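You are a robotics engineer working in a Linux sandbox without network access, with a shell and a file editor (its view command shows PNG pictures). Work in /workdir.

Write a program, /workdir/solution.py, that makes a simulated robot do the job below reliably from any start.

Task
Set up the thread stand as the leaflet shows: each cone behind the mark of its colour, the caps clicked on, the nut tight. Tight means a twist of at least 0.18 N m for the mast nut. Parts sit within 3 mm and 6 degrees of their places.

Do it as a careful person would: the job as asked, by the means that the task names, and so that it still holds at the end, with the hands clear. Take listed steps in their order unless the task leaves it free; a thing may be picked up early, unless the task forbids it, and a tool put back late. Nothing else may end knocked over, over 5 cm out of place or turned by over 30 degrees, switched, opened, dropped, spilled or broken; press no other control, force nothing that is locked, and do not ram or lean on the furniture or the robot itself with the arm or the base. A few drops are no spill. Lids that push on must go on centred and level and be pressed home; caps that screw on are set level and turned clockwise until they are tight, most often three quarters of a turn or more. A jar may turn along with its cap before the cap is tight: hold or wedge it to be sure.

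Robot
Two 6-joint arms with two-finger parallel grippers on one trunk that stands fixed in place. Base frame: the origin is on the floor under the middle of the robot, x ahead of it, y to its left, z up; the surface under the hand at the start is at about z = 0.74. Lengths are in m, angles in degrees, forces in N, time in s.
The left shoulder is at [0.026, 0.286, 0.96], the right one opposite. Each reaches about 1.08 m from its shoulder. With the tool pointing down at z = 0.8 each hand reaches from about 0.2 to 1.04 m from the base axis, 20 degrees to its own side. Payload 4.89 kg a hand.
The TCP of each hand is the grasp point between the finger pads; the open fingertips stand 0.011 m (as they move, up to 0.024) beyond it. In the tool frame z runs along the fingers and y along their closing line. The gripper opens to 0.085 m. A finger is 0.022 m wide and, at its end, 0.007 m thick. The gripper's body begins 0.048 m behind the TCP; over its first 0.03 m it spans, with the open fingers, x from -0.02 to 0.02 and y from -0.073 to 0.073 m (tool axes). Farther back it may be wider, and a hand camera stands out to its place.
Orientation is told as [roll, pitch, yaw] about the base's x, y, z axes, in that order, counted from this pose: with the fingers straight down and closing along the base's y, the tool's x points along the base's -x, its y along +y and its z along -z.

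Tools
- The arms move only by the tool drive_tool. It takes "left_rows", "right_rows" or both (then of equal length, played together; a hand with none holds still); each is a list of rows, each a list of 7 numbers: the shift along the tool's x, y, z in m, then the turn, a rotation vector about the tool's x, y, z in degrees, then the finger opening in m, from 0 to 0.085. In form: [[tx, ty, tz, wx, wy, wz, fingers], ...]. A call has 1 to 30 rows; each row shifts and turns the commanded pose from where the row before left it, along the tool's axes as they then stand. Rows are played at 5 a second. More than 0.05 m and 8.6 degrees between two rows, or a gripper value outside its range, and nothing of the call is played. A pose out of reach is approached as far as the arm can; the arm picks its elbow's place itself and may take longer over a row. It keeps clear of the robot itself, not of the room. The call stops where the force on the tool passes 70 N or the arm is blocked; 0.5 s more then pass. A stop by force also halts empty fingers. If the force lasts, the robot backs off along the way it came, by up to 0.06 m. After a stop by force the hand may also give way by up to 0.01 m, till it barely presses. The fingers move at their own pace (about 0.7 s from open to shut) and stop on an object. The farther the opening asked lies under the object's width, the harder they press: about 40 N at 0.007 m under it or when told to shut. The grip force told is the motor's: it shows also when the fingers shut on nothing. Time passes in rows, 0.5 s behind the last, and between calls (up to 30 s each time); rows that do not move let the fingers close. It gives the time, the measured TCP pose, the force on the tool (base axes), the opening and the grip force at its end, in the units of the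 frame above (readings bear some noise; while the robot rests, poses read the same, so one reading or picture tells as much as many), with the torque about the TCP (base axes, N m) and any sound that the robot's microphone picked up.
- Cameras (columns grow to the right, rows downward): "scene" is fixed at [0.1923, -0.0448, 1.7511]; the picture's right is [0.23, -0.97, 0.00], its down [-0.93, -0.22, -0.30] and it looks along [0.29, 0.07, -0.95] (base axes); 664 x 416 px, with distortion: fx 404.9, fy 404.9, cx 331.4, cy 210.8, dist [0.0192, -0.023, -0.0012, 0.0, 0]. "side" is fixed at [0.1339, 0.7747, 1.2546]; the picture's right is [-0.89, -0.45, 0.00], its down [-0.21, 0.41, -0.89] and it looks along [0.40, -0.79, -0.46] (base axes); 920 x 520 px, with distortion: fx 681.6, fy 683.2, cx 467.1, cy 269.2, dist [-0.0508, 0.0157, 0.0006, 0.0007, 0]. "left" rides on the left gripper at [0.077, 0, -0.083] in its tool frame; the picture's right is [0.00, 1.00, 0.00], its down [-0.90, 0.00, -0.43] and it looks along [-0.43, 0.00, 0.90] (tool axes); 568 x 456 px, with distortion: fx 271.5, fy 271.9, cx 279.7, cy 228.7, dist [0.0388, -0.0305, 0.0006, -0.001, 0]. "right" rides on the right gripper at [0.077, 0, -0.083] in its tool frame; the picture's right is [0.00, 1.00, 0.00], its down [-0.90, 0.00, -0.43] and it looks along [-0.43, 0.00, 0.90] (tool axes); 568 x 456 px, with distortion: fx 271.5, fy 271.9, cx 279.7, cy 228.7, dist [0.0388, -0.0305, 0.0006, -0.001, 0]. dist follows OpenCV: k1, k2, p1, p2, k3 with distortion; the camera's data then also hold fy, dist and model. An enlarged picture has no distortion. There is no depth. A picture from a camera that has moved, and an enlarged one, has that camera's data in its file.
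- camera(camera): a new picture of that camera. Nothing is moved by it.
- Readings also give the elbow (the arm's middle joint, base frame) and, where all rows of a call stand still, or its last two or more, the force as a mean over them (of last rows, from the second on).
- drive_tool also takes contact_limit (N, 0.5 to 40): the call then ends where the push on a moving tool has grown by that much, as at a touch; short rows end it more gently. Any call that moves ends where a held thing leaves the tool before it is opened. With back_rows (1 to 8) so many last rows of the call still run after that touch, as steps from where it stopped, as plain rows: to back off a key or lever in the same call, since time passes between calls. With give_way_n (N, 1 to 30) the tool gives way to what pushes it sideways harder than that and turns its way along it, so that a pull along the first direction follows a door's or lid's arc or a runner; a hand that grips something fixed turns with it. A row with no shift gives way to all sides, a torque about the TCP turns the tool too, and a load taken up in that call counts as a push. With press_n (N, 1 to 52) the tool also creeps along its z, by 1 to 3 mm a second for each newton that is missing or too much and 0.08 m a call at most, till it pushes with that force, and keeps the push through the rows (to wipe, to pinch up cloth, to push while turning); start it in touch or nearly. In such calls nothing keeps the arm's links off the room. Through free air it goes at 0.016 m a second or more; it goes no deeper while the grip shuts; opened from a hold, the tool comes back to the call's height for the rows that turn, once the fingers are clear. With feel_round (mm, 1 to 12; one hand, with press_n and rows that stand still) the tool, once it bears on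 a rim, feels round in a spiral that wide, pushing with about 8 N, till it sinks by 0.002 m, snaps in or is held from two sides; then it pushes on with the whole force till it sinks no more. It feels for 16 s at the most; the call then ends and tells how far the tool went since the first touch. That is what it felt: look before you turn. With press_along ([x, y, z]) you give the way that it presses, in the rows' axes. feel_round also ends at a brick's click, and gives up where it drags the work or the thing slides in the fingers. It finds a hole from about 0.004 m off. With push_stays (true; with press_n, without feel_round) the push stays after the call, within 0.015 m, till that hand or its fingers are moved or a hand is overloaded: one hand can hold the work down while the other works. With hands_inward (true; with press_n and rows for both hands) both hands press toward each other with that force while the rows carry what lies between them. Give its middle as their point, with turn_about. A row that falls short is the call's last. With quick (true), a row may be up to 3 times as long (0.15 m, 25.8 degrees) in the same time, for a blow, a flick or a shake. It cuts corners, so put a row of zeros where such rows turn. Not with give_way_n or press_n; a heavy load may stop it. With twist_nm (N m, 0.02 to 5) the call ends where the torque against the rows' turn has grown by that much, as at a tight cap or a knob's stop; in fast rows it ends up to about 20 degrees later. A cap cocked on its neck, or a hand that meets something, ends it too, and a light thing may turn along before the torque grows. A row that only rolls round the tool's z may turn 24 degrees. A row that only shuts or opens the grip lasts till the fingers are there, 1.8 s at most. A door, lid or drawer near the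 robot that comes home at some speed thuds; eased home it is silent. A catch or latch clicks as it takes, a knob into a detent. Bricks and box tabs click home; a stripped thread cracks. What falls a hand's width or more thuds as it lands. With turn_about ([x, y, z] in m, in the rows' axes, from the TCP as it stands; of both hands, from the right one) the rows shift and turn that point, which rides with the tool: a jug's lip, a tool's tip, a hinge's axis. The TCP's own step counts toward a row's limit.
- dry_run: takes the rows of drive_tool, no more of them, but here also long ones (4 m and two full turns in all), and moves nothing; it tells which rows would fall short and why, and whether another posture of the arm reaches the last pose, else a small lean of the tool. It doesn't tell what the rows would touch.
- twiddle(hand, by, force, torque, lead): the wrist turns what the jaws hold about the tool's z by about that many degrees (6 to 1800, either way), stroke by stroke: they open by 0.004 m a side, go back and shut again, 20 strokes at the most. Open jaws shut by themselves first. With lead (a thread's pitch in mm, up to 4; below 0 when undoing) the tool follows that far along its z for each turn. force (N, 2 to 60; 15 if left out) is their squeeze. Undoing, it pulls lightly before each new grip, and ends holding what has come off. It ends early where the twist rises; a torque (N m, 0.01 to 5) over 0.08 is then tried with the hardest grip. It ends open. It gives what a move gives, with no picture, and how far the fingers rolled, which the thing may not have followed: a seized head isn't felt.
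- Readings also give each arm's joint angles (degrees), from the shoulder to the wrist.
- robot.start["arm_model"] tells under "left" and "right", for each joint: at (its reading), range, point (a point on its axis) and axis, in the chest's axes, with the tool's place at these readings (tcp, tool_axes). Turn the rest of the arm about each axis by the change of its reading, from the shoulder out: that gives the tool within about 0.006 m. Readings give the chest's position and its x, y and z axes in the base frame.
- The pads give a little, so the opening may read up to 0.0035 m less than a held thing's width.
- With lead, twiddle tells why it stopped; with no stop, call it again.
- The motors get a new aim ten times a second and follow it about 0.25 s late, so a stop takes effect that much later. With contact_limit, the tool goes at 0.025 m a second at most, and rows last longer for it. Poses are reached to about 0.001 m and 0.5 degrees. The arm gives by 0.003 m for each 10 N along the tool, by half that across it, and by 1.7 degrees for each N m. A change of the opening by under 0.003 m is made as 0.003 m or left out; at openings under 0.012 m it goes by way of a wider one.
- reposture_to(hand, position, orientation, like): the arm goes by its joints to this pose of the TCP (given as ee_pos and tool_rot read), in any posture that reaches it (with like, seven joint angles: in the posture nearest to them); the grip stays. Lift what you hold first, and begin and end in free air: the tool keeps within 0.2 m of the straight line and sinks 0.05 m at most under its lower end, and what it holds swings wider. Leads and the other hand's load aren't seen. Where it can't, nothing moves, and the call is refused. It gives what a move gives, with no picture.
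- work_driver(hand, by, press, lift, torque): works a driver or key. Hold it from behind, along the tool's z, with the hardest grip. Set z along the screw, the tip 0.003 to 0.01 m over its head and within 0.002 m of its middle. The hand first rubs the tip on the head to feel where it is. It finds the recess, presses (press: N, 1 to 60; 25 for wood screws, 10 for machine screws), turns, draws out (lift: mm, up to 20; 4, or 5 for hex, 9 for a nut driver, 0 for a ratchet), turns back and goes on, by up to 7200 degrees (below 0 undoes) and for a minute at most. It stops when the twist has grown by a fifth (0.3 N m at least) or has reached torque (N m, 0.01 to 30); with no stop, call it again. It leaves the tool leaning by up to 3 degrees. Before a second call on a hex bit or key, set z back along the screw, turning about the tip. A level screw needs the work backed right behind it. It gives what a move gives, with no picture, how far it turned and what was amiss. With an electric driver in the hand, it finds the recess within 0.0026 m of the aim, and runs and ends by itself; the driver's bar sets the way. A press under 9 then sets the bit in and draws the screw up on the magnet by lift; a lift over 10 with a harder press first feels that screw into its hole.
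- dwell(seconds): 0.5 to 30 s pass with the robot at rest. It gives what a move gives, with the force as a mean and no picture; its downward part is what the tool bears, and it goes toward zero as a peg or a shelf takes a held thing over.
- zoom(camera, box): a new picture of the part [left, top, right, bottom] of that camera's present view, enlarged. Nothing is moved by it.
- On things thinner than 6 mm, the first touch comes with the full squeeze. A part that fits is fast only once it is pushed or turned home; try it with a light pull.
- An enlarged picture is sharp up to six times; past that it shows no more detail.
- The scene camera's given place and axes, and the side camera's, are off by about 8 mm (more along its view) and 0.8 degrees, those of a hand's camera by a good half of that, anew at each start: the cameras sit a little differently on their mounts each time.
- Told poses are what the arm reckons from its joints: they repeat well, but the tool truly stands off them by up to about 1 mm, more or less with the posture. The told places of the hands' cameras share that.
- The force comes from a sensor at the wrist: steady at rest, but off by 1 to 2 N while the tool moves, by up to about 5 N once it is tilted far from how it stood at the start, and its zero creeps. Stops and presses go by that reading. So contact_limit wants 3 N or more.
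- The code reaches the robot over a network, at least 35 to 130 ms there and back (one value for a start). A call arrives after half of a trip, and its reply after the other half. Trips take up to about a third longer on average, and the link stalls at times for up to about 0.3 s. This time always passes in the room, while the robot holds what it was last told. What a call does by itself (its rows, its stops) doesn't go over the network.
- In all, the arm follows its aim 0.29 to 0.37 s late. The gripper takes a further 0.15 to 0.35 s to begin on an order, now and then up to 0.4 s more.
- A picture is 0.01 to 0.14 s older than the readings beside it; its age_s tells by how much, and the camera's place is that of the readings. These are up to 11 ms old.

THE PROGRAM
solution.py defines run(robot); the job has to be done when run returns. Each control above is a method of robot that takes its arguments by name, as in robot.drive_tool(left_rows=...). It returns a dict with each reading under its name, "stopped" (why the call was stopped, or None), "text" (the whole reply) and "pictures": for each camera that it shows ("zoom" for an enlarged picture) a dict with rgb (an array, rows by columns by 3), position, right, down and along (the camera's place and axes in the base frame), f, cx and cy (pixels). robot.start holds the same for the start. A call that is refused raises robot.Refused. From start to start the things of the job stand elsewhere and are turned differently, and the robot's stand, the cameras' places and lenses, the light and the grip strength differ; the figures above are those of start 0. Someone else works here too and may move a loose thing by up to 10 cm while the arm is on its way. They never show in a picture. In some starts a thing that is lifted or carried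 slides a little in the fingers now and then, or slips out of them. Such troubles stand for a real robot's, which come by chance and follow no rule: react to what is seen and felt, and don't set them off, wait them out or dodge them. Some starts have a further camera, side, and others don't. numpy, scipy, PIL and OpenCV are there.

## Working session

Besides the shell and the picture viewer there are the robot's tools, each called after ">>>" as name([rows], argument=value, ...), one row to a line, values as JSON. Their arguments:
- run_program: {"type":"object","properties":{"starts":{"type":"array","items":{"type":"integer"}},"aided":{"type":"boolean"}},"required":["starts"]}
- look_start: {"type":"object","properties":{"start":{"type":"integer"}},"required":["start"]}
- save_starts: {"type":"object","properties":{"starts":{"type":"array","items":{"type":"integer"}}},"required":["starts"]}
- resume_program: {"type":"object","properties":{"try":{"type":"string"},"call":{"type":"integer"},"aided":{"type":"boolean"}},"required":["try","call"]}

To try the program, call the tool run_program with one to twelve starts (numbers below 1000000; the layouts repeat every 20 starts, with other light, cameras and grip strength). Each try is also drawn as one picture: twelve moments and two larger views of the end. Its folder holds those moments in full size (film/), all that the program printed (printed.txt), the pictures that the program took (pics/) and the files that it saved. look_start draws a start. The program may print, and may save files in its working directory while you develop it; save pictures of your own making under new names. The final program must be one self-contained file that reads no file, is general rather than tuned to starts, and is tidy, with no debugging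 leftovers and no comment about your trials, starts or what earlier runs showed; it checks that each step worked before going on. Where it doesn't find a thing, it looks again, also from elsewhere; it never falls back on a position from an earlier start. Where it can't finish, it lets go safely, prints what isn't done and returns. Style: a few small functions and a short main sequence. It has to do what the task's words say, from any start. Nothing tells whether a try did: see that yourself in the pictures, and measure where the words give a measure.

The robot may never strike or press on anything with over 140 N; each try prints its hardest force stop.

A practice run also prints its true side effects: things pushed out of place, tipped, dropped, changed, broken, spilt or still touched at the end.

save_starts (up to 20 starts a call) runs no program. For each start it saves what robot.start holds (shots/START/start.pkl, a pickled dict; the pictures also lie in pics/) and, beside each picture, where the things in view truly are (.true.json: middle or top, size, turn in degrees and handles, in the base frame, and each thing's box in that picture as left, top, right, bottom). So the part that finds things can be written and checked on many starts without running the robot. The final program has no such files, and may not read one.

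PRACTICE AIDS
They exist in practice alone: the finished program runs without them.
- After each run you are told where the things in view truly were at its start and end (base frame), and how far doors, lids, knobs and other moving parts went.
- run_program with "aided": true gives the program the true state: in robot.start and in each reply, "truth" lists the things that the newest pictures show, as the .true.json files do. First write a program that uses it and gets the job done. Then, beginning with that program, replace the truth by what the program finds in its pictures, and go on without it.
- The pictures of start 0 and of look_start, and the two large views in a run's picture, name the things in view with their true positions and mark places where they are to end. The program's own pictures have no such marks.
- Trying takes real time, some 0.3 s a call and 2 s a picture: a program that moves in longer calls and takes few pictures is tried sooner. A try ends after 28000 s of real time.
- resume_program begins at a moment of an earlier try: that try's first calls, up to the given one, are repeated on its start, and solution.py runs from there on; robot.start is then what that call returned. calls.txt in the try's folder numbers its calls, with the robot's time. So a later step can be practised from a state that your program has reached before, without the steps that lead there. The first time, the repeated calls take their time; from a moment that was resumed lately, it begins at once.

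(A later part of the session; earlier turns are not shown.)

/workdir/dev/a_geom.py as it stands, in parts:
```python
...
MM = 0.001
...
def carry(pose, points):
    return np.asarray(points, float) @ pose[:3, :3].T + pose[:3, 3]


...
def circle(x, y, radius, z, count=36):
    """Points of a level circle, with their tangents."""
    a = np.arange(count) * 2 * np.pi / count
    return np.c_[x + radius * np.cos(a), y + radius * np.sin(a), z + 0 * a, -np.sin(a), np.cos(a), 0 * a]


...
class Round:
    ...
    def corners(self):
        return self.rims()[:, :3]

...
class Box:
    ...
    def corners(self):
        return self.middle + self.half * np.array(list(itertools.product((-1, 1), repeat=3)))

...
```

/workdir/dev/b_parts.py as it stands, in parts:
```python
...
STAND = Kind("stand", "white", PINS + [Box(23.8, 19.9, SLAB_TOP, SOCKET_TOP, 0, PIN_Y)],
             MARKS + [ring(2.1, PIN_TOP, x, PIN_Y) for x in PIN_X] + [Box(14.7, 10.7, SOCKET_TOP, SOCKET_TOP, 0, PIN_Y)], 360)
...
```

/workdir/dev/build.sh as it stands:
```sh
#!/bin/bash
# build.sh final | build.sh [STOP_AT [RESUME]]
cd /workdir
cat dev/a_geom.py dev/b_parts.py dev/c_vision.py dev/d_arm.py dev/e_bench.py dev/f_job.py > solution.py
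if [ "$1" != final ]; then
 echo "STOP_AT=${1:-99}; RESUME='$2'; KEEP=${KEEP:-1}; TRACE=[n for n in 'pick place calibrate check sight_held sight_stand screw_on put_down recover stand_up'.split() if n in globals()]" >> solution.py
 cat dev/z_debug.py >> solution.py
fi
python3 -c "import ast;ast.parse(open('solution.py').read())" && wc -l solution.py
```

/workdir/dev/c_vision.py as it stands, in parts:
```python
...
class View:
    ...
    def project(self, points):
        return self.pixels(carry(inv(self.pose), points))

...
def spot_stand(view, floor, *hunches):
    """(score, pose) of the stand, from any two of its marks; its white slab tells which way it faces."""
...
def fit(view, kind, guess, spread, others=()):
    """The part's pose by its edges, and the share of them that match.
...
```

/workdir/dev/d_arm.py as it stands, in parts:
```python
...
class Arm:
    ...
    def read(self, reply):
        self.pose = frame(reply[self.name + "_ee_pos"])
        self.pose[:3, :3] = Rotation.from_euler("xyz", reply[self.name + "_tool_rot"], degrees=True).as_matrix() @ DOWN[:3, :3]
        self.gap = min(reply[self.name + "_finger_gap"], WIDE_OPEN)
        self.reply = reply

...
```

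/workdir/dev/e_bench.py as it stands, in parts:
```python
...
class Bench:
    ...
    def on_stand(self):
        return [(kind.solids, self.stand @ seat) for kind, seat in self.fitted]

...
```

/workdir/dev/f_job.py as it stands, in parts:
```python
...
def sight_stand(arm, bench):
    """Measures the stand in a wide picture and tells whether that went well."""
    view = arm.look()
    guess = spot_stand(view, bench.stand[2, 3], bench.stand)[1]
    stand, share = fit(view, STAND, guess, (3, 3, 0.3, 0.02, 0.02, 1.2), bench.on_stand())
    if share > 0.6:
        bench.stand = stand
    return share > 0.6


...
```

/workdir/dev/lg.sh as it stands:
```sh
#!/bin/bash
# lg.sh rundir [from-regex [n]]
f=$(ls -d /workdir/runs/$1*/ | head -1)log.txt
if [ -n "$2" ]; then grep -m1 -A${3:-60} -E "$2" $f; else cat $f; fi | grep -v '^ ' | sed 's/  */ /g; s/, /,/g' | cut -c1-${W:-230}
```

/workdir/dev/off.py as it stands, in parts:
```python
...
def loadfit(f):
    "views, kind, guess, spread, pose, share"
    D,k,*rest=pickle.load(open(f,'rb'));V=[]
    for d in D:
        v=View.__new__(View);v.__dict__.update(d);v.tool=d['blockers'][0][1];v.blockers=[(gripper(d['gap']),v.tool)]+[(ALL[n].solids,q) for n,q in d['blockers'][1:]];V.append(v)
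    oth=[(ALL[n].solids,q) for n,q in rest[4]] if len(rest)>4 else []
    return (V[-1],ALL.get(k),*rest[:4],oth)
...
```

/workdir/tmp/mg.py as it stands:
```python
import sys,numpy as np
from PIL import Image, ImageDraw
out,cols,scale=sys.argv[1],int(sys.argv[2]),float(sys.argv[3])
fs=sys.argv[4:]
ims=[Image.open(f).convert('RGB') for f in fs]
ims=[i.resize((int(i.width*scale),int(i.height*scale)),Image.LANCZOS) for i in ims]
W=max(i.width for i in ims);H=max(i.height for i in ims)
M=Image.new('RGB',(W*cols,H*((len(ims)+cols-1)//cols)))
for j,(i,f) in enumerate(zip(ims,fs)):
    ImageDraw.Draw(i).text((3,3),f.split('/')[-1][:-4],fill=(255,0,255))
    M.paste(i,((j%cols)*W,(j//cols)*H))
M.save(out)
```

View /workdir/start0/pics/000_scene.png

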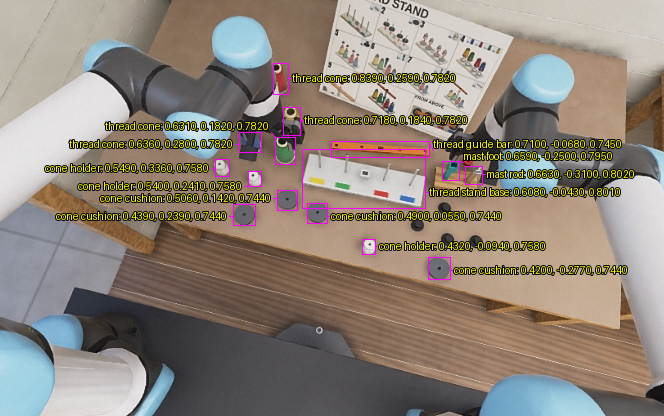

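View /workdir/start0/pics/000_side.png

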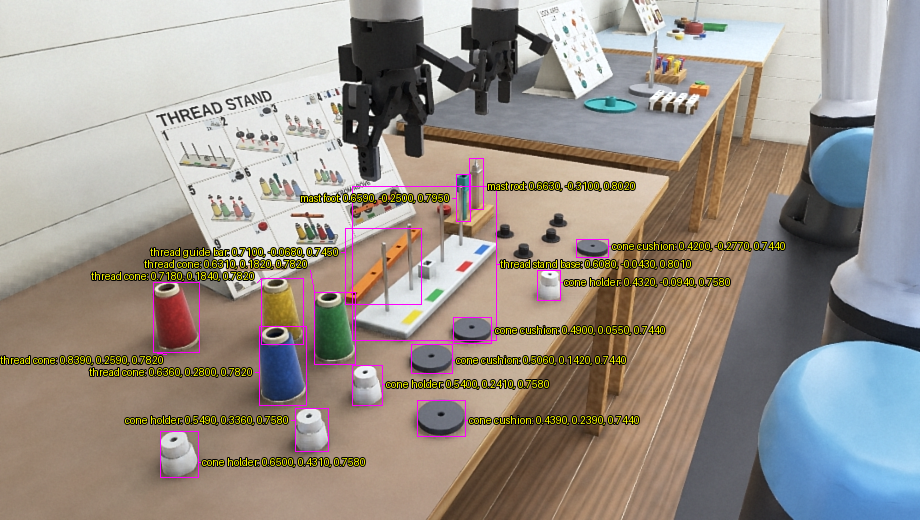

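```bash
cd /workdir; dev/build.sh 13 /workdir/runs/011_start0/state01.pkl
```

```text
1114 solution.py
```

>>> resume_program(try="runs/011_start0", call=57)

```text
start 0: the program ran to its end; ended at 412 s after 185 calls; force stops 0; side effects: ts cone3 is still touched; picture: runs/012_start0/film.png
truly, at the start (base frame, m): thread stand base middle [0.608, -0.043, 0.801], turned -88.0 degrees; cone cushion middle [0.439, 0.239, 0.744], turned -77.0 degrees; cone holder middle [0.432, -0.094, 0.758], turned 77.0 degrees; thread cone middle [0.718, 0.184, 0.782], turned 179.0 degrees; cone cushion middle [0.42, -0.277, 0.744], turned -156.0 degrees; cone holder middle [0.65, 0.431, 0.758], turned -27.0 degrees; thread cone middle [0.631, 0.182, 0.782], turned -88.0 degrees; cone cushion middle [0.506, 0.142, 0.744], turned 145.0 degrees; cone holder middle [0.549, 0.336, 0.758], turned -59.0 degrees; thread cone middle [0.839, 0.259, 0.782], turned -104.0 degrees; cone cushion middle [0.49, 0.055, 0.744], turned 93.0 degrees; cone holder middle [0.54, 0.241, 0.758], turned 50.0 degrees; thread cone middle [0.636, 0.28, 0.782], turned -71.0 degrees; mast foot middle [0.659, -0.25, 0.795], turned -86.0 degrees; mast rod middle [0.663, -0.31, 0.802], turned -86.0 degrees; thread guide bar middle [0.71, -0.068, 0.745], turned 99.0 degrees
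truly, at the end (base frame, m): thread stand base middle [0.608, -0.043, 0.801], turned -88.0 degrees; cone cushion middle [0.615, 0.009, 0.758], turned -161.0 degrees; cone holder middle [0.619, -0.165, 0.781], turned 163.0 degrees; thread cone middle [0.612, 0.08, 0.805], turned 91.0 degrees; cone cushion middle [0.618, -0.095, 0.758], turned -67.0 degrees; cone holder middle [0.618, -0.095, 0.781], turned 73.0 degrees; thread cone middle [0.616, 0.01, 0.805], turned -175.0 degrees; cone cushion middle [0.613, 0.079, 0.758], turned 24.0 degrees; cone holder middle [0.615, 0.01, 0.781], turned -149.0 degrees; thread cone middle [0.618, -0.096, 0.805], turned -13.0 degrees; cone cushion middle [0.62, -0.165, 0.758], turned -173.0 degrees; cone holder middle [0.613, 0.079, 0.781], turned -36.0 degrees; thread cone middle [0.62, -0.13, 0.915], turned 21.0 degrees; mast foot middle [0.659, -0.25, 0.795], turned -86.0 degrees; mast rod middle [0.663, -0.31, 0.802], turned -86.0 degrees; thread guide bar middle [0.71, -0.068, 0.745], turned 99.0 degrees
 in run
    for step in steps(bench.colours)[len(bench.fitted):]: assemble(arms, bench, step)
                                                          ~~~~~~~~^^^^^^^^^^^^^^^^^^^
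  File "solution.py", line 1101, in assemble
    return _assemble(arms, bench, step)
  File "solution.py", line 1008, in assemble
    place(arm, bench, step)
    ~~~~~^^^^^^^^^^^^^^^^^^
  File "solution.py", line 1079, in g
    try: return f(*a, **k)
                ~^^^^^^^^^
  File "solution.py", line 955, in place
    raise Setback("the stand is not where it was")
<run_path>.Setback: the stand is not where it was
```

```bash
cd /workdir; dev/lg.sh 012 | grep -E "fit|STEP|SETB|STOP" | cut -c1-150 | grep -v "fit cushion share 0.[89]" | cut -c1-120 | tail -80
```

```text
[57|63s] ==== STEP 1 cushion loose: red85,26 hol55,34 hol65,43 cus42,-28 cap50,-29 cap51,-36 cap52,-20 cap58,-27 rac66,-
[67|83s] fit stand share 0.85 (608.7,-43.4,740.4|[ -0. 0. -88.3]) d (-3.3,1.1,0.1|[-0. -0. 1.2])
[68|84s] fit cushion share 0.67 (617.0,-24.4,875.3|[ 0.7 0.4 -88. ]) d (-0.9,-0.2,0.3|[0. 0.7 0. ])
[68|84s] fit pin share 0.85 (615.1,8.9,862.4|[ 0. -0. -88.3]) d (-0.1,-0.0,-0.0|[ 0. -0. 0.])
[74|96s] ==== STEP 2 cushion loose: red85,26 hol65,43 cus42,-28 cap50,-29 cap51,-36 cap52,-20 cap58,-27 rac66,-28 nut73,
[85|117s] fit stand share 0.92 (608.1,-42.8,740.5|[ -0. 0. -88.3]) d (0.1,1.1,0.1|[-0. -0. -0.3])
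[86|118s] fit pin share 0.8 (617.7,-94.5,862.4|[ 0. -0. -88.3]) d (0.0,0.1,-0.1|[ 0. -0. -0.])
[92|129s] ==== STEP 3 cushion loose: red85,26 hol65,43 cap58,-27 nut73,-30 yel72,19 gui71,-7 gre64,18 blu64,29 cus49,6 h
[102|148s] fit stand share 0.93 (608.1,-42.4,740.5|[ -0. 0. -88.3]) d (-0.3,2.0,0.1|[-0. -0. 0.6])
[103|149s] fit pin share 0.98 (619.8,-164.3,862.4|[ 0. -0. -88.3]) d (0.2,0.0,-0.1|[0. 0. 0.])
[109|163s] ==== STEP 4 holder loose: red85,26 hol65,43 cap58,-27 nut73,-30 yel72,19 gui71,-7 gre64,18 blu64,29 hol55,34 
[113|170s] fit holder share 0.67 (540.5,240.8,740.3|[-0. -0. 0.1]) d (-0.6,0.1,-0.1|[-0. -0. 0.])
[115|172s] fit holder share 0.67 (540.9,240.8,740.4|[ 0. -0.1 0.1]) d (0.4,-0.0,0.0|[ 0. -0. 0.])
[120|183s] fit stand share 0.85 (609.3,-43.4,740.5|[ -0. 0. -87.9]) d (0.9,-1.9,-0.0|[-0. 0. -1.6])
[121|184s] fit holder share 0.71 (615.2,44.6,873.0|[ -0.3 -0.4 -88.1]) d (-0.0,0.2,-0.5|[ 0.2 -0.4 0. ])
[121|184s] fit pin share 0.89 (613.1,78.9,862.5|[ 0. -0. -87.9]) d (-0.1,0.2,0.0|[ 0. 0. -0.])
[127|194s] fit holder share 0.65 (612.8,78.7,763.8|[ -0.3 -0.3 -87.9]) d (0.1,-0.1,0.3|[-0. -0.4 0. ])
[127|194s] ==== STEP 5 holder loose: hol65,43 cap58,-27 nut73,-30 gui71,-7 hol43,-9 cap50,-29 cap51,-36 cap52,-20 rac66,
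[130|198s] fit holder share 0.64 (549.5,336.1,740.6|[-0. -0. -0.2]) d (-1.0,0.4,0.1|[-0. -0. 0.])
[132|200s] fit holder share 0.69 (549.5,335.8,740.3|[-0. -0.1 -0.2]) d (0.1,-0.3,-0.3|[-0. -0. -0.])
[137|210s] fit stand share 0.85 (608.7,-43.1,740.6|[ -0. -0. -88.3]) d (0.4,0.0,0.1|[-0. -0. 1.2])
[138|211s] fit holder share 0.69 (616.7,-26.5,875.2|[ -0.4 -0.1 -88.1]) d (0.7,0.2,-0.3|[ 0.2 -0.3 0. ])
[138|211s] fit pin share 0.9 (615.2,8.9,862.7|[ 0. -0. -88.3]) d (0.2,0.0,0.0|[0. 0. 0.])
[144|225s] fit holder share 0.59 (615.0,8.7,763.8|[ -0.5 -0.3 -88.3]) d (0.4,-0.2,0.2|[-0.1 -0.5 0. ])
[144|225s] ==== STEP 6 holder loose: cap58,-27 nut73,-30 gui71,-7 hol43,-9 cap50,-29 cap51,-36 cap52,-20 rac66,-28 yel72
[147|229s] fit holder share 0.67 (651.0,431.1,740.5|[-0. -0. -0.2]) d (0.2,0.3,-0.0|[-0. -0. -0.])
[149|231s] fit holder share 0.66 (651.3,431.2,740.2|[ 0. -0.1 -0.2]) d (0.3,0.1,-0.3|[ 0. -0. 0.])
[154|242s] fit stand share 0.86 (608.6,-43.2,740.7|[ -0. 0. -88.2]) d (0.1,1.9,0.1|[-0. -0. -1.1])
[155|243s] fit holder share 0.66 (617.1,-60.2,872.7|[-1.4 1.4 91.5]) d (0.2,-0.1,-0.8|[-0.1 1.7 -0. ])
[155|243s] fit pin share 0.89 (618.2,-94.9,862.7|[ -0. 0. -88.2]) d (-0.0,0.0,0.0|[-0. 0. 0.])
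[158|252s] drive l 3 {'contact_limit': 12} t 267.2 [0.6181,-0.0959,0.8859] [0.1,-2.1,92.0] F [-0.8,1.3,1.3] gap 0.0241 1
[161|256s] fit holder share 0.66 (617.8,-94.2,763.6|[ 0.1 0.5 -88.2]) d (-0.7,-0.4,-0.0|[-0.2 0.4 0. ])
[161|256s] ==== STEP 7 holder loose: cap58,-27 nut73,-30 gui71,-7 hol43,-9 cap50,-29 cap51,-36 cap52,-20 rac66,-28 yel72
[166|263s] fit holder share 0.7 (431.9,-93.8,740.2|[-0. -0. -0.1]) d (-0.7,0.2,-0.3|[-0. -0. -0.])
[168|265s] fit holder share 0.77 (432.2,-93.8,740.2|[ 0. -0.1 -0.1]) d (0.3,0.1,-0.0|[ 0. -0. -0.])
[173|272s] fit stand share 0.89 (608.3,-42.4,740.7|[ 0. 0. -88.3]) d (-0.8,-3.4,-0.0|[0. 0. 1.8])
[174|273s] fit holder share 0.58 (619.9,-129.9,873.4|[-1.5 1.4 91.8]) d (-0.5,0.0,-0.7|[ 0.1 2.1 -0. ])
[174|273s] fit pin share 0.83 (619.9,-164.6,862.6|[ 0. -0. -88.3]) d (0.5,0.1,-0.0|[0. 0. 0.])
[180|288s] fit holder share 0.71 (619.4,-164.4,763.7|[ 0.6 0.4 -88.3]) d (0.2,-0.4,0.0|[0.2 0.6 0. ])
[180|288s] ==== STEP 8 yellow cone loose: cap58,-27 nut73,-30 gui71,-7 cap51,-36 rac66,-28 yel72,18 gre64,18 red85,26 bl
[184|294s] fit yellow cone share 0.75 (718.1,183.7,740.6|[0. 0. 0.1]) d (-5.2,-1.3,0.1|[0. 0. 0.])
[186|296s] fit yellow cone share 0.71 (718.0,183.8,740.6|[0. 0.1 0.1]) d (-0.1,0.1,0.0|[ 0. 0. -0.])
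[191|303s] fit stand share 0.86 (608.8,-43.1,740.6|[ 0. 0. -88.3]) d (-0.3,3.6,-0.1|[0. 0. 1.6])
[192|304s] fit yellow cone share 0.76 (614.7,44.0,874.4|[ -0.5 -0.6 -88.2]) d (0.6,0.1,-0.4|[ 0. -0.4 0. ])
[192|304s] fit pin share 0.95 (613.1,79.0,862.6|[ 0. 0. -88.3]) d (0.0,-0.1,0.0|[0. 0. 0.])
[198|314s] fit yellow cone share 0.63 (612.8,79.0,763.4|[ 0.1 -0.5 -88.3]) d (0.1,-0.4,-0.2|[ 0.4 -0.3 0. ])
[198|314s] ==== STEP 9 green cone loose: cap58,-27 nut73,-30 gui71,-7 cap51,-36 rac66,-28 gre64,18 cap50,-29 cap52,-21 r
[201|318s] fit green cone share 0.75 (631.7,182.1,740.7|[ 0. 0. -0.]) d (-3.6,-0.1,0.2|[ 0. 0. -0.])
[203|319s] fit green cone share 0.71 (631.7,182.1,740.8|[0.1 0.1 0. ]) d (0.1,-0.0,0.1|[0. 0. 0.])
[208|326s] fit stand share 0.85 (608.6,-43.0,740.6|[ -0. 0. -88.3]) d (1.9,2.8,0.0|[-0. -0. 1.4])
[209|327s] fit green cone share 0.74 (615.9,-26.2,873.3|[ -0.1 -0.5 -88.5]) d (0.9,0.0,-1.0|[ 0.1 -0.5 -0. ])
[209|327s] fit pin share 0.89 (615.0,9.0,862.6|[ 0. -0. -88.3]) d (0.2,-0.1,0.0|[ 0. 0. -0.])
[215|337s] fit green cone share 0.65 (615.6,9.2,763.2|[ -0.6 -0.3 -88.3]) d (0.0,0.5,-0.3|[-0.2 -0.6 0. ])
[215|337s] ==== STEP 10 red cone loose: cap58,-27 nut73,-30 gui71,-7 cap51,-36 rac66,-28 cap50,-29 cap52,-21 red85,26 bl
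[218|340s] fit red cone share 0.77 (839.7,258.8,740.7|[ 0. 0. -0.3]) d (-5.9,-2.0,0.2|[ 0. 0. -0.])
[220|342s] fit red cone share 0.71 (839.2,258.8,740.8|[ 0. 0.1 -0.3]) d (-0.5,0.0,0.1|[0. 0. 0.])
[225|350s] fit stand share 0.9 (608.6,-43.1,740.6|[ -0. 0. -88.3]) d (-1.8,1.0,0.0|[-0. 0. 0.4])
[226|352s] fit red cone share 0.74 (618.5,-58.4,875.5|[ 0.5 -0.3 91.8]) d (2.0,-0.2,-0.4|[-0.1 -0.8 -0. ])
[226|352s] fit pin share 0.91 (618.1,-94.5,862.6|[ 0. 0. -88.3]) d (-0.4,-0.0,0.0|[0. 0. 0.])
[232|366s] fit red cone share 0.72 (618.6,-94.9,763.8|[ 1. 0.3 -88.3]) d (0.1,0.5,0.2|[ 0.4 0.8 -0. ])
[232|366s] ==== STEP 11 blue cone loose: cap58,-27 nut73,-30 gui71,-7 cap51,-36 rac66,-28 cap50,-29 cap52,-21 blu64,28
[235|371s] fit blue cone share 0.75 (636.4,279.9,740.7|[0.1 0. 0.1]) d (-0.2,-4.6,0.3|[0.1 0. 0. ])
[237|372s] fit blue cone share 0.72 (636.5,279.9,740.7|[0.1 0. 0.1]) d (0.1,-0.0,-0.0|[-0. 0. 0.])
[242|380s] fit stand share 0.35 (936.0,36.5,740.7|[ -0. -0. -122.4]) d (-3.8,1.9,0.1|[ 0. -0. -1.6])
[242|380s] SETBACK the stand is not where it was
```

```bash
cd /workdir; python3 - <<'E'
import re
s=open('dev/f_job.py').read()
s=s.replace("""    guess = spot_stand(view, bench.stand[2, 3], bench.stand)[1]
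    stand, share = fit(view, STAND, guess, (3, 3, 0.3, 0.02, 0.02, 1.2), bench.on_stand())
""","""    stand, share = fit(view, STAND, bench.stand, (2, 2, 0.3, 0.02, 0.02, 1), bench.on_stand())
""")
open('dev/f_job.py','w').write(s)
E
dev/build.sh 14 /workdir/runs/012_start0/state11.pkl; dev/lg.sh 012 "^.157" 8
```

```text
1113 solution.py
[157|247s] drive l 3 t 264.9 [0.6182,-0.0961,0.915] [0.1,-2.1,92.0] F [-0.1,0.8,0.0] gap 0.0249 19.0 Tq [-0.1,-0.02,0.02] 
[158|252s] drive l 3 {'contact_limit': 12} t 267.2 [0.6181,-0.0959,0.8859] [0.1,-2.1,92.0] F [-0.8,1.3,1.3] gap 0.0241 17.2 Tq [-0.12,-0.07,0.0] STOP stopped in row 2 (left hand): the force on the tool changed by as much as was as
[159|254s] drive l 1 t 268.5 [0.6183,-0.0969,0.8858] [0.1,-2.0,92.0] F [-0.9,0.1,-0.2] gap 0.0384 0.1 Tq [0.01,-0.12,-0.01] 
[160|255s] drive l 4 t 270.1 [0.6181,-0.0971,0.9365] [0.1,-2.0,92.0] F [-0.8,0.7,0.1] gap 0.0384 0.1 Tq [-0.08,-0.12,0.0] 
[160|255s] off goal [-0.2 -0.2 0.7] [ 0. -0. -0.]
[160|255s] > check left holder
[161|256s] fit holder share 0.66 (617.8,-94.2,763.6|[ 0.1 0.5 -88.2]) d (-0.7,-0.4,-0.0|[-0.2 0.4 0. ])
[161|256s] ==== STEP 7 holder loose: cap58,-27 nut73,-30 gui71,-7 hol43,-9 cap50,-29 cap51,-36 cap52,-20 rac66,-28 yel72,18 gre64,18 red85,26 blu64,28
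[162|258s] drive l 19 t 274.9 [0.4219,0.481,1.0984] [-0.2,0.0,-0.3] F [-0.6,0.1,0.1] gap 0.0851 0.1 Tq [0.01,-0.07,-0.01] 
```

>>> resume_program(try="runs/012_start0", call=232)

```text
start 0: the program ran to its end; ended at 479 s after 52 calls; force stops 0; side effects: ts cap1 is still touched; picture: runs/013_start0/film.png
truly, at the start (base frame, m): thread stand base middle [0.608, -0.043, 0.801], turned -88.0 degrees; cone cushion middle [0.439, 0.239, 0.744], turned -77.0 degrees; cone holder middle [0.432, -0.094, 0.758], turned 77.0 degrees; thread cone middle [0.718, 0.184, 0.782], turned 179.0 degrees; cone cushion middle [0.42, -0.277, 0.744], turned -156.0 degrees; cone holder middle [0.65, 0.431, 0.758], turned -27.0 degrees; thread cone middle [0.631, 0.182, 0.782], turned -88.0 degrees; cone cushion middle [0.506, 0.142, 0.744], turned 145.0 degrees; cone holder middle [0.549, 0.336, 0.758], turned -59.0 degrees; thread cone middle [0.839, 0.259, 0.782], turned -104.0 degrees; cone cushion middle [0.49, 0.055, 0.744], turned 93.0 degrees; cone holder middle [0.54, 0.241, 0.758], turned 50.0 degrees; thread cone middle [0.636, 0.28, 0.782], turned -71.0 degrees; mast foot middle [0.659, -0.25, 0.795], turned -86.0 degrees; mast rod middle [0.663, -0.31, 0.802], turned -86.0 degrees; thread guide bar middle [0.71, -0.068, 0.745], turned 99.0 degrees
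truly, at the end (base frame, m): thread stand base middle [0.608, -0.043, 0.801], turned -88.0 degrees; cone cushion middle [0.615, 0.009, 0.758], turned -161.0 degrees; cone holder middle [0.62, -0.164, 0.781], turned 163.0 degrees; thread cone middle [0.612, 0.08, 0.805], turned 91.0 degrees; cone cushion middle [0.618, -0.094, 0.758], turned -67.0 degrees; cone holder middle [0.618, -0.095, 0.781], turned 73.0 degrees; thread cone middle [0.616, 0.01, 0.805], turned -175.0 degrees; cone cushion middle [0.613, 0.079, 0.758], turned 24.0 degrees; cone holder middle [0.615, 0.01, 0.781], turned -149.0 degrees; thread cone middle [0.618, -0.096, 0.805], turned -13.0 degrees; cone cushion middle [0.62, -0.165, 0.758], turned -173.0 degrees; cone holder middle [0.613, 0.079, 0.781], turned -36.0 degrees; thread cone middle [0.619, -0.164, 0.805], turned 20.0 degrees; mast foot middle [0.659, -0.25, 0.795], turned -86.0 degrees; mast rod middle [0.663, -0.31, 0.802], turned -86.0 degrees; thread guide bar middle [0.71, -0.068, 0.745], turned 99.0 degrees
t call last):
  File "solution.py", line 1108, in run
    for step in steps(bench.colours)[len(bench.fitted):]: assemble(arms, bench, step)
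                                                          ~~~~~~~~^^^^^^^^^^^^^^^^^^^
  File "solution.py", line 1100, in assemble
    return _assemble(arms, bench, step)
  File "solution.py", line 1007, in assemble
    place(arm, bench, step)
    ~~~~~^^^^^^^^^^^^^^^^^^
  File "solution.py", line 1078, in g
    try: return f(*a, **k)
                ~^^^^^^^^^
  File "solution.py", line 964, in place
    raise Setback("missed")
<run_path>.Setback: missed
```

```bash
cd /workdir; W=300 dev/lg.sh 013 "STEP 12" 70 | grep -v "off goal"; ls runs/013_start0/*.jpg
```

```text
[249|215s] ==== STEP 12 cap loose: cap58,-27 nut73,-30 gui71,-7 cap51,-36 rac66,-28 cap50,-29 cap52,-21
[250|217s] drive l 21 t 428.3 [0.4185,0.4792,1.1021] [0.1,-0.2,0.1] F [-0.4,0.2,-0.5] gap 0.0851 0.0 Tq [-0.01,-0.05,-0.01] 
[251|217s] drive l 3 t 429.7 [0.4207,0.4798,1.1003] [0.0,0.2,0.1] F [-1.3,0.4,-0.2] gap 0.0851 0.1 Tq [-0.06,-0.17,0.0] 
[251|217s] > pick right cap cap
[252|219s] drive r 14 t 433.3 [0.5818,-0.2666,0.9304] [0.3,-0.1,0.0] F [-0.3,0.2,0.1] gap 0.0851 0.0 Tq [-0.04,-0.06,0.01] 
[254|221s] fit cap share 0.73 (582.2,-267.3,739.8|[0. 0. 0.]) d (0.2,-0.4,-0.6|[0. 0. 0.])
[255|222s] drive r 6 t 436.2 [0.5828,-0.2677,0.7993] [-0.2,0.1,0.0] F [-0.1,-0.1,0.0] gap 0.0283 0.1 Tq [0.0,-0.02,0.02] 
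[256|223s] fit cap share 0.76 (582.5,-267.4,740.7|[0. 0. 0.]) d (0.3,-0.0,0.8|[0. 0. 0.])
[257|223s] drive r 3 t 437.7 [0.5817,-0.2667,0.7882] [-0.2,0.1,-0.1] F [-0.1,0.4,0.2] gap 0.0283 0.0 Tq [-0.07,-0.03,0.02] 
[258|224s] drive r 1 {'contact_limit': 5} t 439.2 [0.5822,-0.2668,0.7703] [-0.2,0.1,0.0] F [0.0,0.2,0.0] gap 0.0283 0.0 Tq [-0.04,-0.01,0.02] 
[259|225s] drive r 1 t 440.8 [0.5821,-0.2668,0.7704] [-0.2,0.1,-0.1] F [-0.2,0.2,0.2] gap 0.0179 40.2 Tq [-0.05,-0.04,0.03] 
[259|225s] > place right cap
[260|229s] drive r 21 t 445.8 [0.6127,0.0446,0.9049] [0.1,0.2,-88.3] F [-0.1,-0.2,-0.1] gap 0.0179 39.3 Tq [0.01,-0.02,0.02] 
[260|229s] > sight_stand right 
[261|230s] fit stand share 0.88 (608.1,-42.9,740.6|[ 0. 0. -88.4]) d (0.3,-0.3,-0.1|[ 0. 0. -0.1])
[262|231s] fit cap share 0.71 (612.7,44.1,874.5|[ 0.6 0.3 -88.3]) d (0.2,-0.1,-0.6|[ 0.1 0.4 -0. ])
[262|231s] fit pin share 0.92 (612.6,79.4,862.6|[ 0. 0. -88.4]) d (-0.1,-0.0,0.1|[ 0. -0. 0.])
[263|232s] drive r 4 t 447.9 [0.613,0.0795,0.9051] [0.2,-0.3,-88.4] F [0.0,-0.4,-0.4] gap 0.0179 39.7 Tq [0.04,-0.02,0.02] 
[264|233s] drive r 3 t 449.3 [0.613,0.0805,0.897] [0.2,-0.3,-88.3] F [-0.2,0.0,0.2] gap 0.0179 39.1 Tq [-0.02,-0.03,0.01] 
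[265|237s] drive r 1 {'contact_limit': 12} t 450.9 [0.6128,0.0801,0.8801] [0.3,-0.3,-88.4] F [-1.9,-4.9,8.5] gap 0.0179 39.4 Tq [-0.05,0.03,0.02] 
[266|246s] drive r 5 {'press_n': 48} t 452.6 [0.6126,0.0802,0.8755] [0.4,-0.3,-88.4] F [-8.8,-7.0,44.3] gap 0.0179 39.3 Tq [-0.28,0.31,-0.01] heard: snap
[267|253s] drive r 1 t 454.8 [0.6127,0.0802,0.8755] [0.2,-0.3,-88.4] F [-0.2,0.1,0.2] gap 0.0288 0.0 Tq [-0.04,-0.03,0.02] 
[268|253s] drive r 4 t 456.4 [0.6126,0.0811,0.9036] [-0.1,-0.3,-88.4] F [-0.5,0.3,-0.3] gap 0.0288 0.0 Tq [-0.07,-0.08,0.01] 
[269|254s] drive r 3 t 457.8 [0.6125,0.0797,0.9256] [0.3,-0.2,-88.4] F [0.1,-0.3,-0.3] gap 0.0288 0.1 Tq [0.02,0.0,0.0] 
[269|254s] > check right cap
[270|255s] fit cap share 0.77 (612.7,79.2,849.3|[ 0.3 0.1 -88.4]) d (0.1,0.1,0.7|[0.1 0.2 0. ])
[270|255s] ==== STEP 13 cap loose: gui71,-7 cap50,-29 cap51,-36 cap52,-20 rac66,-28 nut73,-31
[270|255s] > pick right cap cap
[271|257s] drive r 18 t 462.4 [0.5136,-0.3606,0.9311] [-0.1,0.0,0.3] F [0.0,0.1,-0.1] gap 0.0851 0.0 Tq [-0.04,-0.01,0.02] 
[273|258s] fit cap share 0.73 (512.7,-359.9,740.0|[ 0. -0. 0.3]) d (0.3,-0.1,-0.4|[ 0. -0. -0.])
[274|259s] drive r 6 t 465.0 [0.5127,-0.3595,0.7987] [-0.1,-0.1,-0.1] F [-0.4,0.2,0.4] gap 0.0291 0.0 Tq [-0.03,-0.07,0.02] 
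[275|260s] fit cap share 0.74 (512.8,-360.2,740.7|[0. 0. 0.3]) d (0.1,-0.3,0.6|[-0. 0. -0.])
[276|261s] drive r 3 t 466.5 [0.5127,-0.3605,0.7891] [-0.1,-0.1,-0.1] F [-0.3,0.3,0.5] gap 0.0291 0.0 Tq [-0.05,-0.06,0.02] 
[277|261s] drive r 1 {'contact_limit': 5} t 468.1 [0.5128,-0.3605,0.7698] [-0.1,-0.1,-0.1] F [-0.1,-0.1,0.3] gap 0.0291 0.1 Tq [0.0,-0.03,0.02] 
[278|262s] drive r 1 t 469.4 [0.5127,-0.3604,0.7698] [-0.1,-0.1,-0.1] F [-0.1,0.2,0.2] gap 0.0179 39.3 Tq [-0.04,-0.03,0.02] 
[278|262s] > place right cap
[279|266s] drive r 21 t 474.4 [0.6161,-0.0257,0.909] [-0.5,0.2,-88.1] F [-0.7,-0.1,0.2] gap 0.0179 39.7 Tq [0.01,-0.11,0.02] 
[279|266s] > sight_stand right 
[280|267s] fit stand share 0.92 (608.4,-42.9,740.5|[ 0. 0. -88.3]) d (0.0,0.3,-0.0|[ 0. -0. 0.])
[281|268s] fit cap share 0.67 (615.9,-23.8,881.8|[ -2.5 -1.8 -88.1]) d (-1.9,0.1,1.9|[ 0. -3.1 0. ])
[281|268s] fit pin share 0.97 (614.8,9.4,862.5|[ 0. 0. -88.3]) d (-0.1,-0.0,0.0|[0. 0. 0.])
[282|269s] drive r 4 t 476.5 [0.6148,0.006,0.9015] [0.1,2.6,-88.7] F [-0.2,-0.1,-0.2] gap 0.0179 39.8 Tq [0.0,-0.04,0.02] 
[283|270s] drive r 3 t 477.9 [0.6149,0.006,0.8934] [0.1,2.6,-88.7] F [-0.6,0.1,0.0] gap 0.0179 39.8 Tq [-0.03,-0.09,0.02] 
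[284|273s] drive r 1 {'contact_limit': 12} t 479.2 [0.6151,0.007,0.8892] [0.3,2.8,-88.6] F [-0.3,0.2,-0.3] gap 0.0179 39.5 Tq [-0.04,-0.04,0.01] STOP stopped in row 1 (right hand): the force on the tool changed by as much as was asked; the commanded pose now lies on the row's line,as far along as th
[284|273s] SETBACK missed
[284|273s] Traceback (most recent call last):
<run_path>.Setback: missed

[284|273s] END
runs/013_start0/f235con.jpg
runs/013_start0/f237con.jpg
runs/013_start0/f242sta.jpg
runs/013_start0/f243con.jpg
runs/013_start0/f243pin.jpg
runs/013_start0/f249con.jpg
runs/013_start0/f254cap.jpg
runs/013_start0/f256cap.jpg
runs/013_start0/f261sta.jpg
runs/013_start0/f262cap.jpg
runs/013_start0/f262pin.jpg
runs/013_start0/f270cap.jpg
runs/013_start0/f273cap.jpg
runs/013_start0/f275cap.jpg
runs/013_start0/f280sta.jpg
runs/013_start0/f281cap.jpg
runs/013_start0/f281pin.jpg
```

```bash
cd /workdir; cat dev/tmp/mg.py; python3 dev/tmp/mg.py /tmp/m.png 2 1 runs/013_start0/f262cap.jpg runs/013_start0/f281cap.jpg runs/013_start0/f270cap.jpg runs/013_start0/f275cap.jpg
```

```text
cat: dev/tmp/mg.py: No such file or directory
python3.13: can't open file '/workdir/dev/tmp/mg.py': [Errno 2] No such file or directory
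```

View /tmp/m.png

```text
The path /tmp/m.png does not exist. Please provide a valid path.
```

```bash
cd /workdir; ls . tmp | head -60; cat tmp/mg.py; python3 tmp/mg.py /tmp/m.png 2 1 runs/013_start0/f262cap.jpg runs/013_start0/f281cap.jpg runs/013_start0/f270cap.jpg runs/013_start0/f275cap.jpg
```

```text
.:
dev
pics
runs
shots
solution.py
start0
tmp

tmp:
a.png
b.png
c1.py
c2.py
c3.py
c_old.py
cal.pkl
cal2.pkl
col.py
d_bar.png
d_cap.png
d_cone.png
d_cushion.png
d_foot.png
d_holder.png
d_nut.png
d_rod.png
d_socket.png
dims.py
g1.py
leaf.py
m0.png
m12.png
m18.png
m6.png
mg.py
mont.py
seg.py
st.py
t1.py
t2.py
t3.py
t4.py
t5.py
t6.py
t7.py
t8.py
t9.py
tr.py
x0.pkl
x1.py
import sys,numpy as np
from PIL import Image, ImageDraw
out,cols,scale=sys.argv[1],int(sys.argv[2]),float(sys.argv[3])
fs=sys.argv[4:]
ims=[Image.open(f).convert('RGB') for f in fs]
ims=[i.resize((int(i.width*scale),int(i.height*scale)),Image.LANCZOS) for i in ims]
W=max(i.width for i in ims);H=max(i.height for i in ims)
M=Image.new('RGB',(W*cols,H*((len(ims)+cols-1)//cols)))
for j,(i,f) in enumerate(zip(ims,fs)):
    ImageDraw.Draw(i).text((3,3),f.split('/')[-1][:-4],fill=(255,0,255))
    M.paste(i,((j%cols)*W,(j//cols)*H))
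M.save(out)
```

View /tmp/m.png

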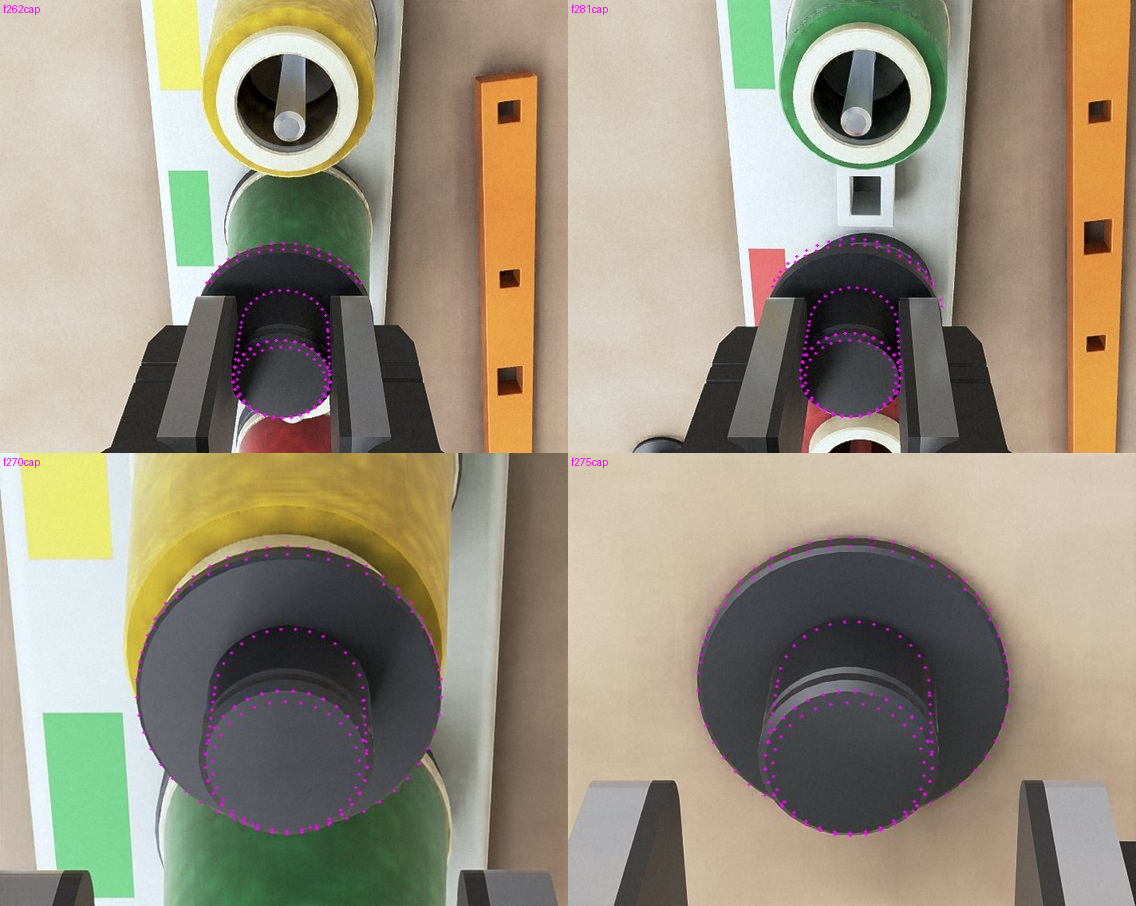

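```bash
cd /workdir; cat tmp/dims.py | head -60; python3 - <<'E'
from PIL import Image
import glob
print(glob.glob('runs/013_start0/pics/*')[:8])
E
```

```text
import sys;sys.path.insert(0,'dev')
from a_geom import *
import v0,pickle
from PIL import Image
fix=v0.frame([.00466,.00164,.0057],[.004,.0036,.0003])
def load(f):
    v=v0.load(f,fix);v.c=v.c-.5;return v
def uvn(v,F,E):
    P=carry(F,E[:,:3]);uv=v.project(P);t=unit(v.project(P+1e-4*E[:,3:]@F[:3,:3].T)-uv);return uv,np.c_[-t[:,1],t[:,0]]
def fit(name,build,dims,free,pos,yaw=None,reaches=(12,8,5,3,2,2)):
    V=[load(f'runs/005_start0/{name}{i}.pkl') for i in range(3)]
    keys=list(dims);x=np.array(list(dims.values())+[0]*6+[0.]);n=len(keys)
    def M(x): return build(**dict(zip(keys,x[:n])))
    def pose(x,i): return frame(np.array(pos)+MM*np.r_[x[n]+(x[n+2*i] if i else 0),x[n+1]+(x[n+2*i+1] if i else 0),0],[0,0,(yaw or 0)+x[-1]])
    for it,reach in enumerate(reaches):
        idx=[n,n+1]+([n+6] if yaw is not None else [])+([keys.index(k) for k in free]+[n+2,n+3,n+4,n+5] if it>=2 else [])
        C=[]
        for i,v in enumerate(V):
            S,L=M(x);F=pose(x,i);eye=carry(inv(F),v.T[:3,3]);Es=[s.edges(eye) for s in S+L];E=np.vstack(Es)
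            uv,nr=uvn(v,F,E);off,ok=v0.search(cv2.GaussianBlur(v.rgb.astype(np.float32),(0,0),max(.8,reach/6)),uv,nr,reach)
            ok&=~hidden(E[:,:3],eye,S,np.eye(4));C.append((uv+nr*off[:,None],nr,ok,eye,[len(e) for e in Es]))
        def res(y):
            xx=x.copy();xx[idx]=y;S,L=M(xx);R=[]
            for i,(v,c) in enumerate(zip(V,C)):
                Es=[s.edges(c[3]) for s in S+L]
                E=np.vstack([e if len(e)==k else e[np.linspace(0,len(e)-1,k).round().astype(int)] for e,k in zip(Es,c[4])])
                R.append(((v.project(carry(pose(xx,i),E[:,:3]))-c[0])*c[1]).sum(1)[c[2]])
            return np.r_[np.concatenate(R),xx[n+2:n+6]*2,(xx[:n]-list(dims.values()))*.3]
        r=least_squares(res,x[idx],loss='cauchy',f_scale=max(.5,reach/4),max_nfev=15,diff_step=1e-4);x[idx]=r.x
    print(name,{k:round(float(a),2) for k,a in zip(keys,x) if k in free},pose(x,0)[:2,3].round(4),round(heading(pose(x,0)),1),x[n+2:n+6].round(2),'med',np.median(abs(res(r.x))).round(2))
    ims=[]
    for i,v in enumerate(V):
        S,L=M(x);F=pose(x,i);eye=carry(inv(F),v.T[:3,3]);E=np.vstack([s.edges(eye) for s in S+L]);E=E[~hidden(E[:,:3],eye,S,np.eye(4))]
        im=v.rgb.copy()
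        for u in uvn(v,F,E)[0]: cv2.circle(im,tuple(int(a*16) for a in u),16,(255,0,255),-1,cv2.LINE_AA,4)
        ims.append(im[:455,:568])
    Image.fromarray(np.hstack(ims)).save(f'tmp/d_{name}.png')
def where(name,uv,z): return [*load(f'runs/005_start0/{name}.pkl').hit([uv],z)[0][:2],.7405]
# the circle sampling must not change its count while dimensions vary
import a_geom
a_geom.Round.rims=lambda s:np.vstack([circle(s.x,s.y,r,z,32) for r,z in ([(s.r0,s.z0)] if s.z0==s.z1 else [(s.r0,s.z0),(s.r1,s.z1)])])
def line(a,b):
    a,b=np.array(a,float),np.array(b,float);st=np.arange(1,9)/9;return np.c_[a+np.outer(st,b-a),np.tile(unit(b-a),(8,1))]
a_geom.line=line
Z=.7405
J={
'cap':lambda:fit('cap',lambda R,t,r,h,c:([Round(R,R,0,t),Round(r,r,t,h-c),Round(r,r-c,h-c,h)],[]),dict(R=17,t=2.5,r=8.5,h=19.5,c=.8),'R t r h'.split(),where('cap2',(270,253),.742)),
'nut':lambda:fit('nut',lambda R,h,r:([Round(R,R,0,h)],[ring(r,h)]),dict(R=12.8,h=12,r=3.5),'R h r'.split(),where('nut2',(249,307),.751)),
'cushion':lambda:fit('cushion',lambda R,h,c,r,r2:([Round(R,R,0,h-c),Round(R,R-c,h-c,h)],[ring(r,h)]),dict(R=27,h=9,c=.6,r=4.7,r2=3.5),'R h c r'.split(),[.420,-.277,Z]),
'holder':lambda:fit('holder',lambda R,R2,t,r1,r2,h,r:([Round(R,R2,0,t),Round(r1,r2,t,h)],[ring(r,h)]),dict(R=17.7,R2=15.5,t=22,r1=13.5,r2=13.5,h=36,r=3.5),'R R2 t r1 r2 h r'.split(),[.432,-.094,Z]),
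'cone':lambda:fit('cone',lambda R,t,r1,r2,t2,r3,h,r:([Round(R,R,0,t),Round(r1,r2,t,t2),Round(r3,r3,t2,h)],[ring(r,h)]),dict(R=26.3,t=4,r1=25.5,r2=18,t2=78,r3=14,h=85,r=10),'R t r1 r2 t2 r3 h r'.split(),[.631,.182,Z]),
'foot':lambda:fit('foot',lambda a,b,t,A,B,h,i,j,L,W,H,o:([Box(a,b,0,t),Box(A,B,t,h),Box(L,W,-4,H,o)],[Box(i,j,h,h)]),dict(a=14,b=10,t=76,A=22.4,B=18.4,h=102,i=14.6,j=10.6,L=110,W=56,H=22,o=30),'a b t A B h i j L W H o'.split(),[.659,-.25,Z+.004],-86),
'rod':lambda:fit('rod',lambda a,b,t,A,B,t2,a2,b2,t3,r,h:([Box(a,b,10,t),Box(A,B,t,t2),Box(a2,b2,t2,t3),Round(r,r,t3,h)],[]),dict(a=14,b=10,t=88,A=22,B=18,t2=93,a2=14,b2=10,t3=102,r=2.8,h=115.5),'a b t A B t2 a2 b2 t3 r h'.split(),[.663,-.31,Z+.004],-86),
'bar':lambda:fit('bar',lambda L,W,h,i,j,s,m1,m2:([Box(L,W,0,h)],[Box(i,j,h,h)]+[Box(s,s,h,h,k) for k in(-m2,-m1,m1,m2)]),dict(L=268,W=20,h=10,i=15,j=11,s=8,m1=52,m2=122),'L W h i j s m1 m2'.split(),[.71,-.068,Z],99,(5,4,3,3,2)),
'socket':lambda:fit('socket',lambda A,B,h,i,j:([Box(A,B,14,h)],[Box(i,j,h,h)]),dict(A=22.6,B=18.6,h=35,i=14.6,j=10.6),'A B h i j'.split(),[.6153,-.0428,Z],-88.4),
}
for k in sys.argv[1:] or J: J[k]()
['runs/013_start0/pics/294_right.json', 'runs/013_start0/pics/277_zoom.json', 'runs/013_start0/pics/271_zoom.png', 'runs/013_start0/pics/283_zoom.json', 'runs/013_start0/pics/317_zoom.json', 'runs/013_start0/pics/317_zoom.png', 'runs/013_start0/pics/294_right.png', 'runs/013_start0/pics/290_zoom.png']
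```

View /workdir/tmp/d_cap.png

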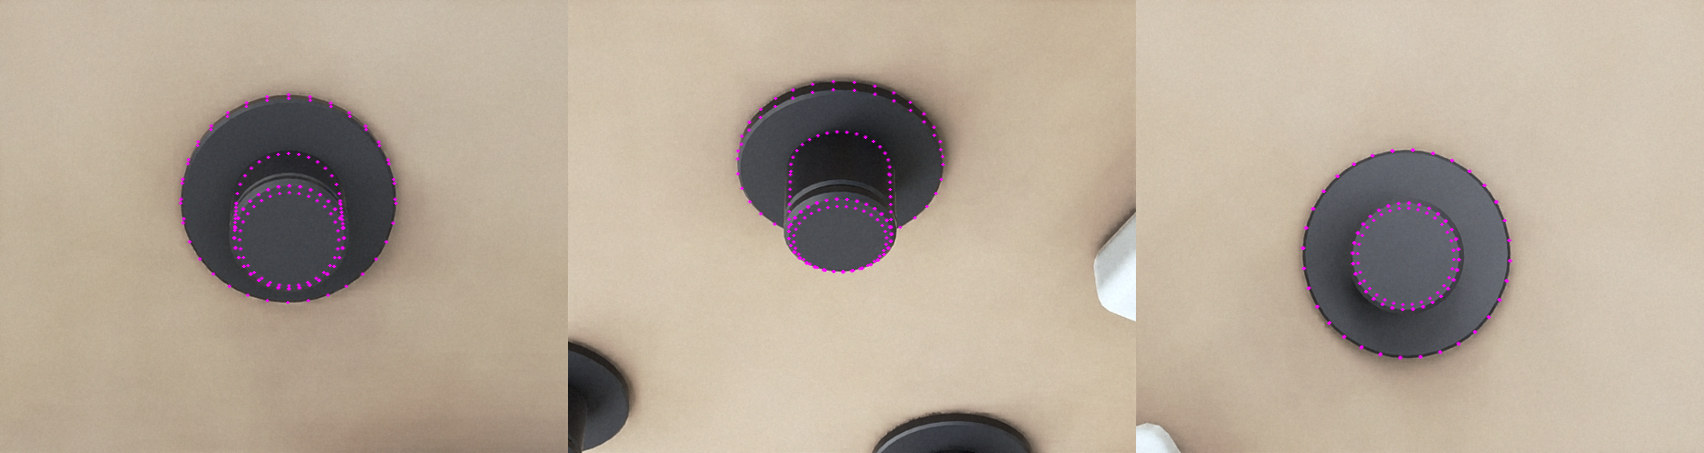

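```bash
cd /workdir; cat > tmp/prof.py <<'E'
import sys;sys.path.insert(0,'dev')
from off import *
# draw rings (r,z) on an enlarged crop
f=sys.argv[1]; rings=eval(sys.argv[2])
v,kind,guess,spread,pose,share,oth=loadfit(f)
px=v.project(carry(pose,corners(kind.solids)));lo=np.maximum(px.min(0)-15,0).astype(int);hi=(px.max(0)+15).astype(int)
S=int(sys.argv[3]) if len(sys.argv)>3 else 3
im=v.rgb[lo[1]:hi[1],lo[0]:hi[0]].astype(np.float32)
if kind.colour=='dark': im=np.clip(im*2,0,255)
im=cv2.resize(im.astype(np.uint8),None,fx=S,fy=S,interpolation=cv2.INTER_CUBIC)
for i,(r,z) in enumerate(rings):
    for u in (v.project(carry(pose,circle(0,0,r*MM,z*MM,24)[:,:3]))-lo+.5)*S-.5: cv2.circle(im,tuple(int(a*16) for a in u),24,[(255,0,255),(0,255,0),(255,255,0),(0,255,255),(255,0,0)][i%5],-1,cv2.LINE_AA,4)
Image.fromarray(im).save('/tmp/m.png')
E
python3 tmp/prof.py runs/013_start0/f275cap.pkl "[(17,0),(17,2),(16.4,2.6),(9,2.6),(9,13),(8.2,13.8),(9,17.8),(8,18.8)]"
```

```text
(no output)
```

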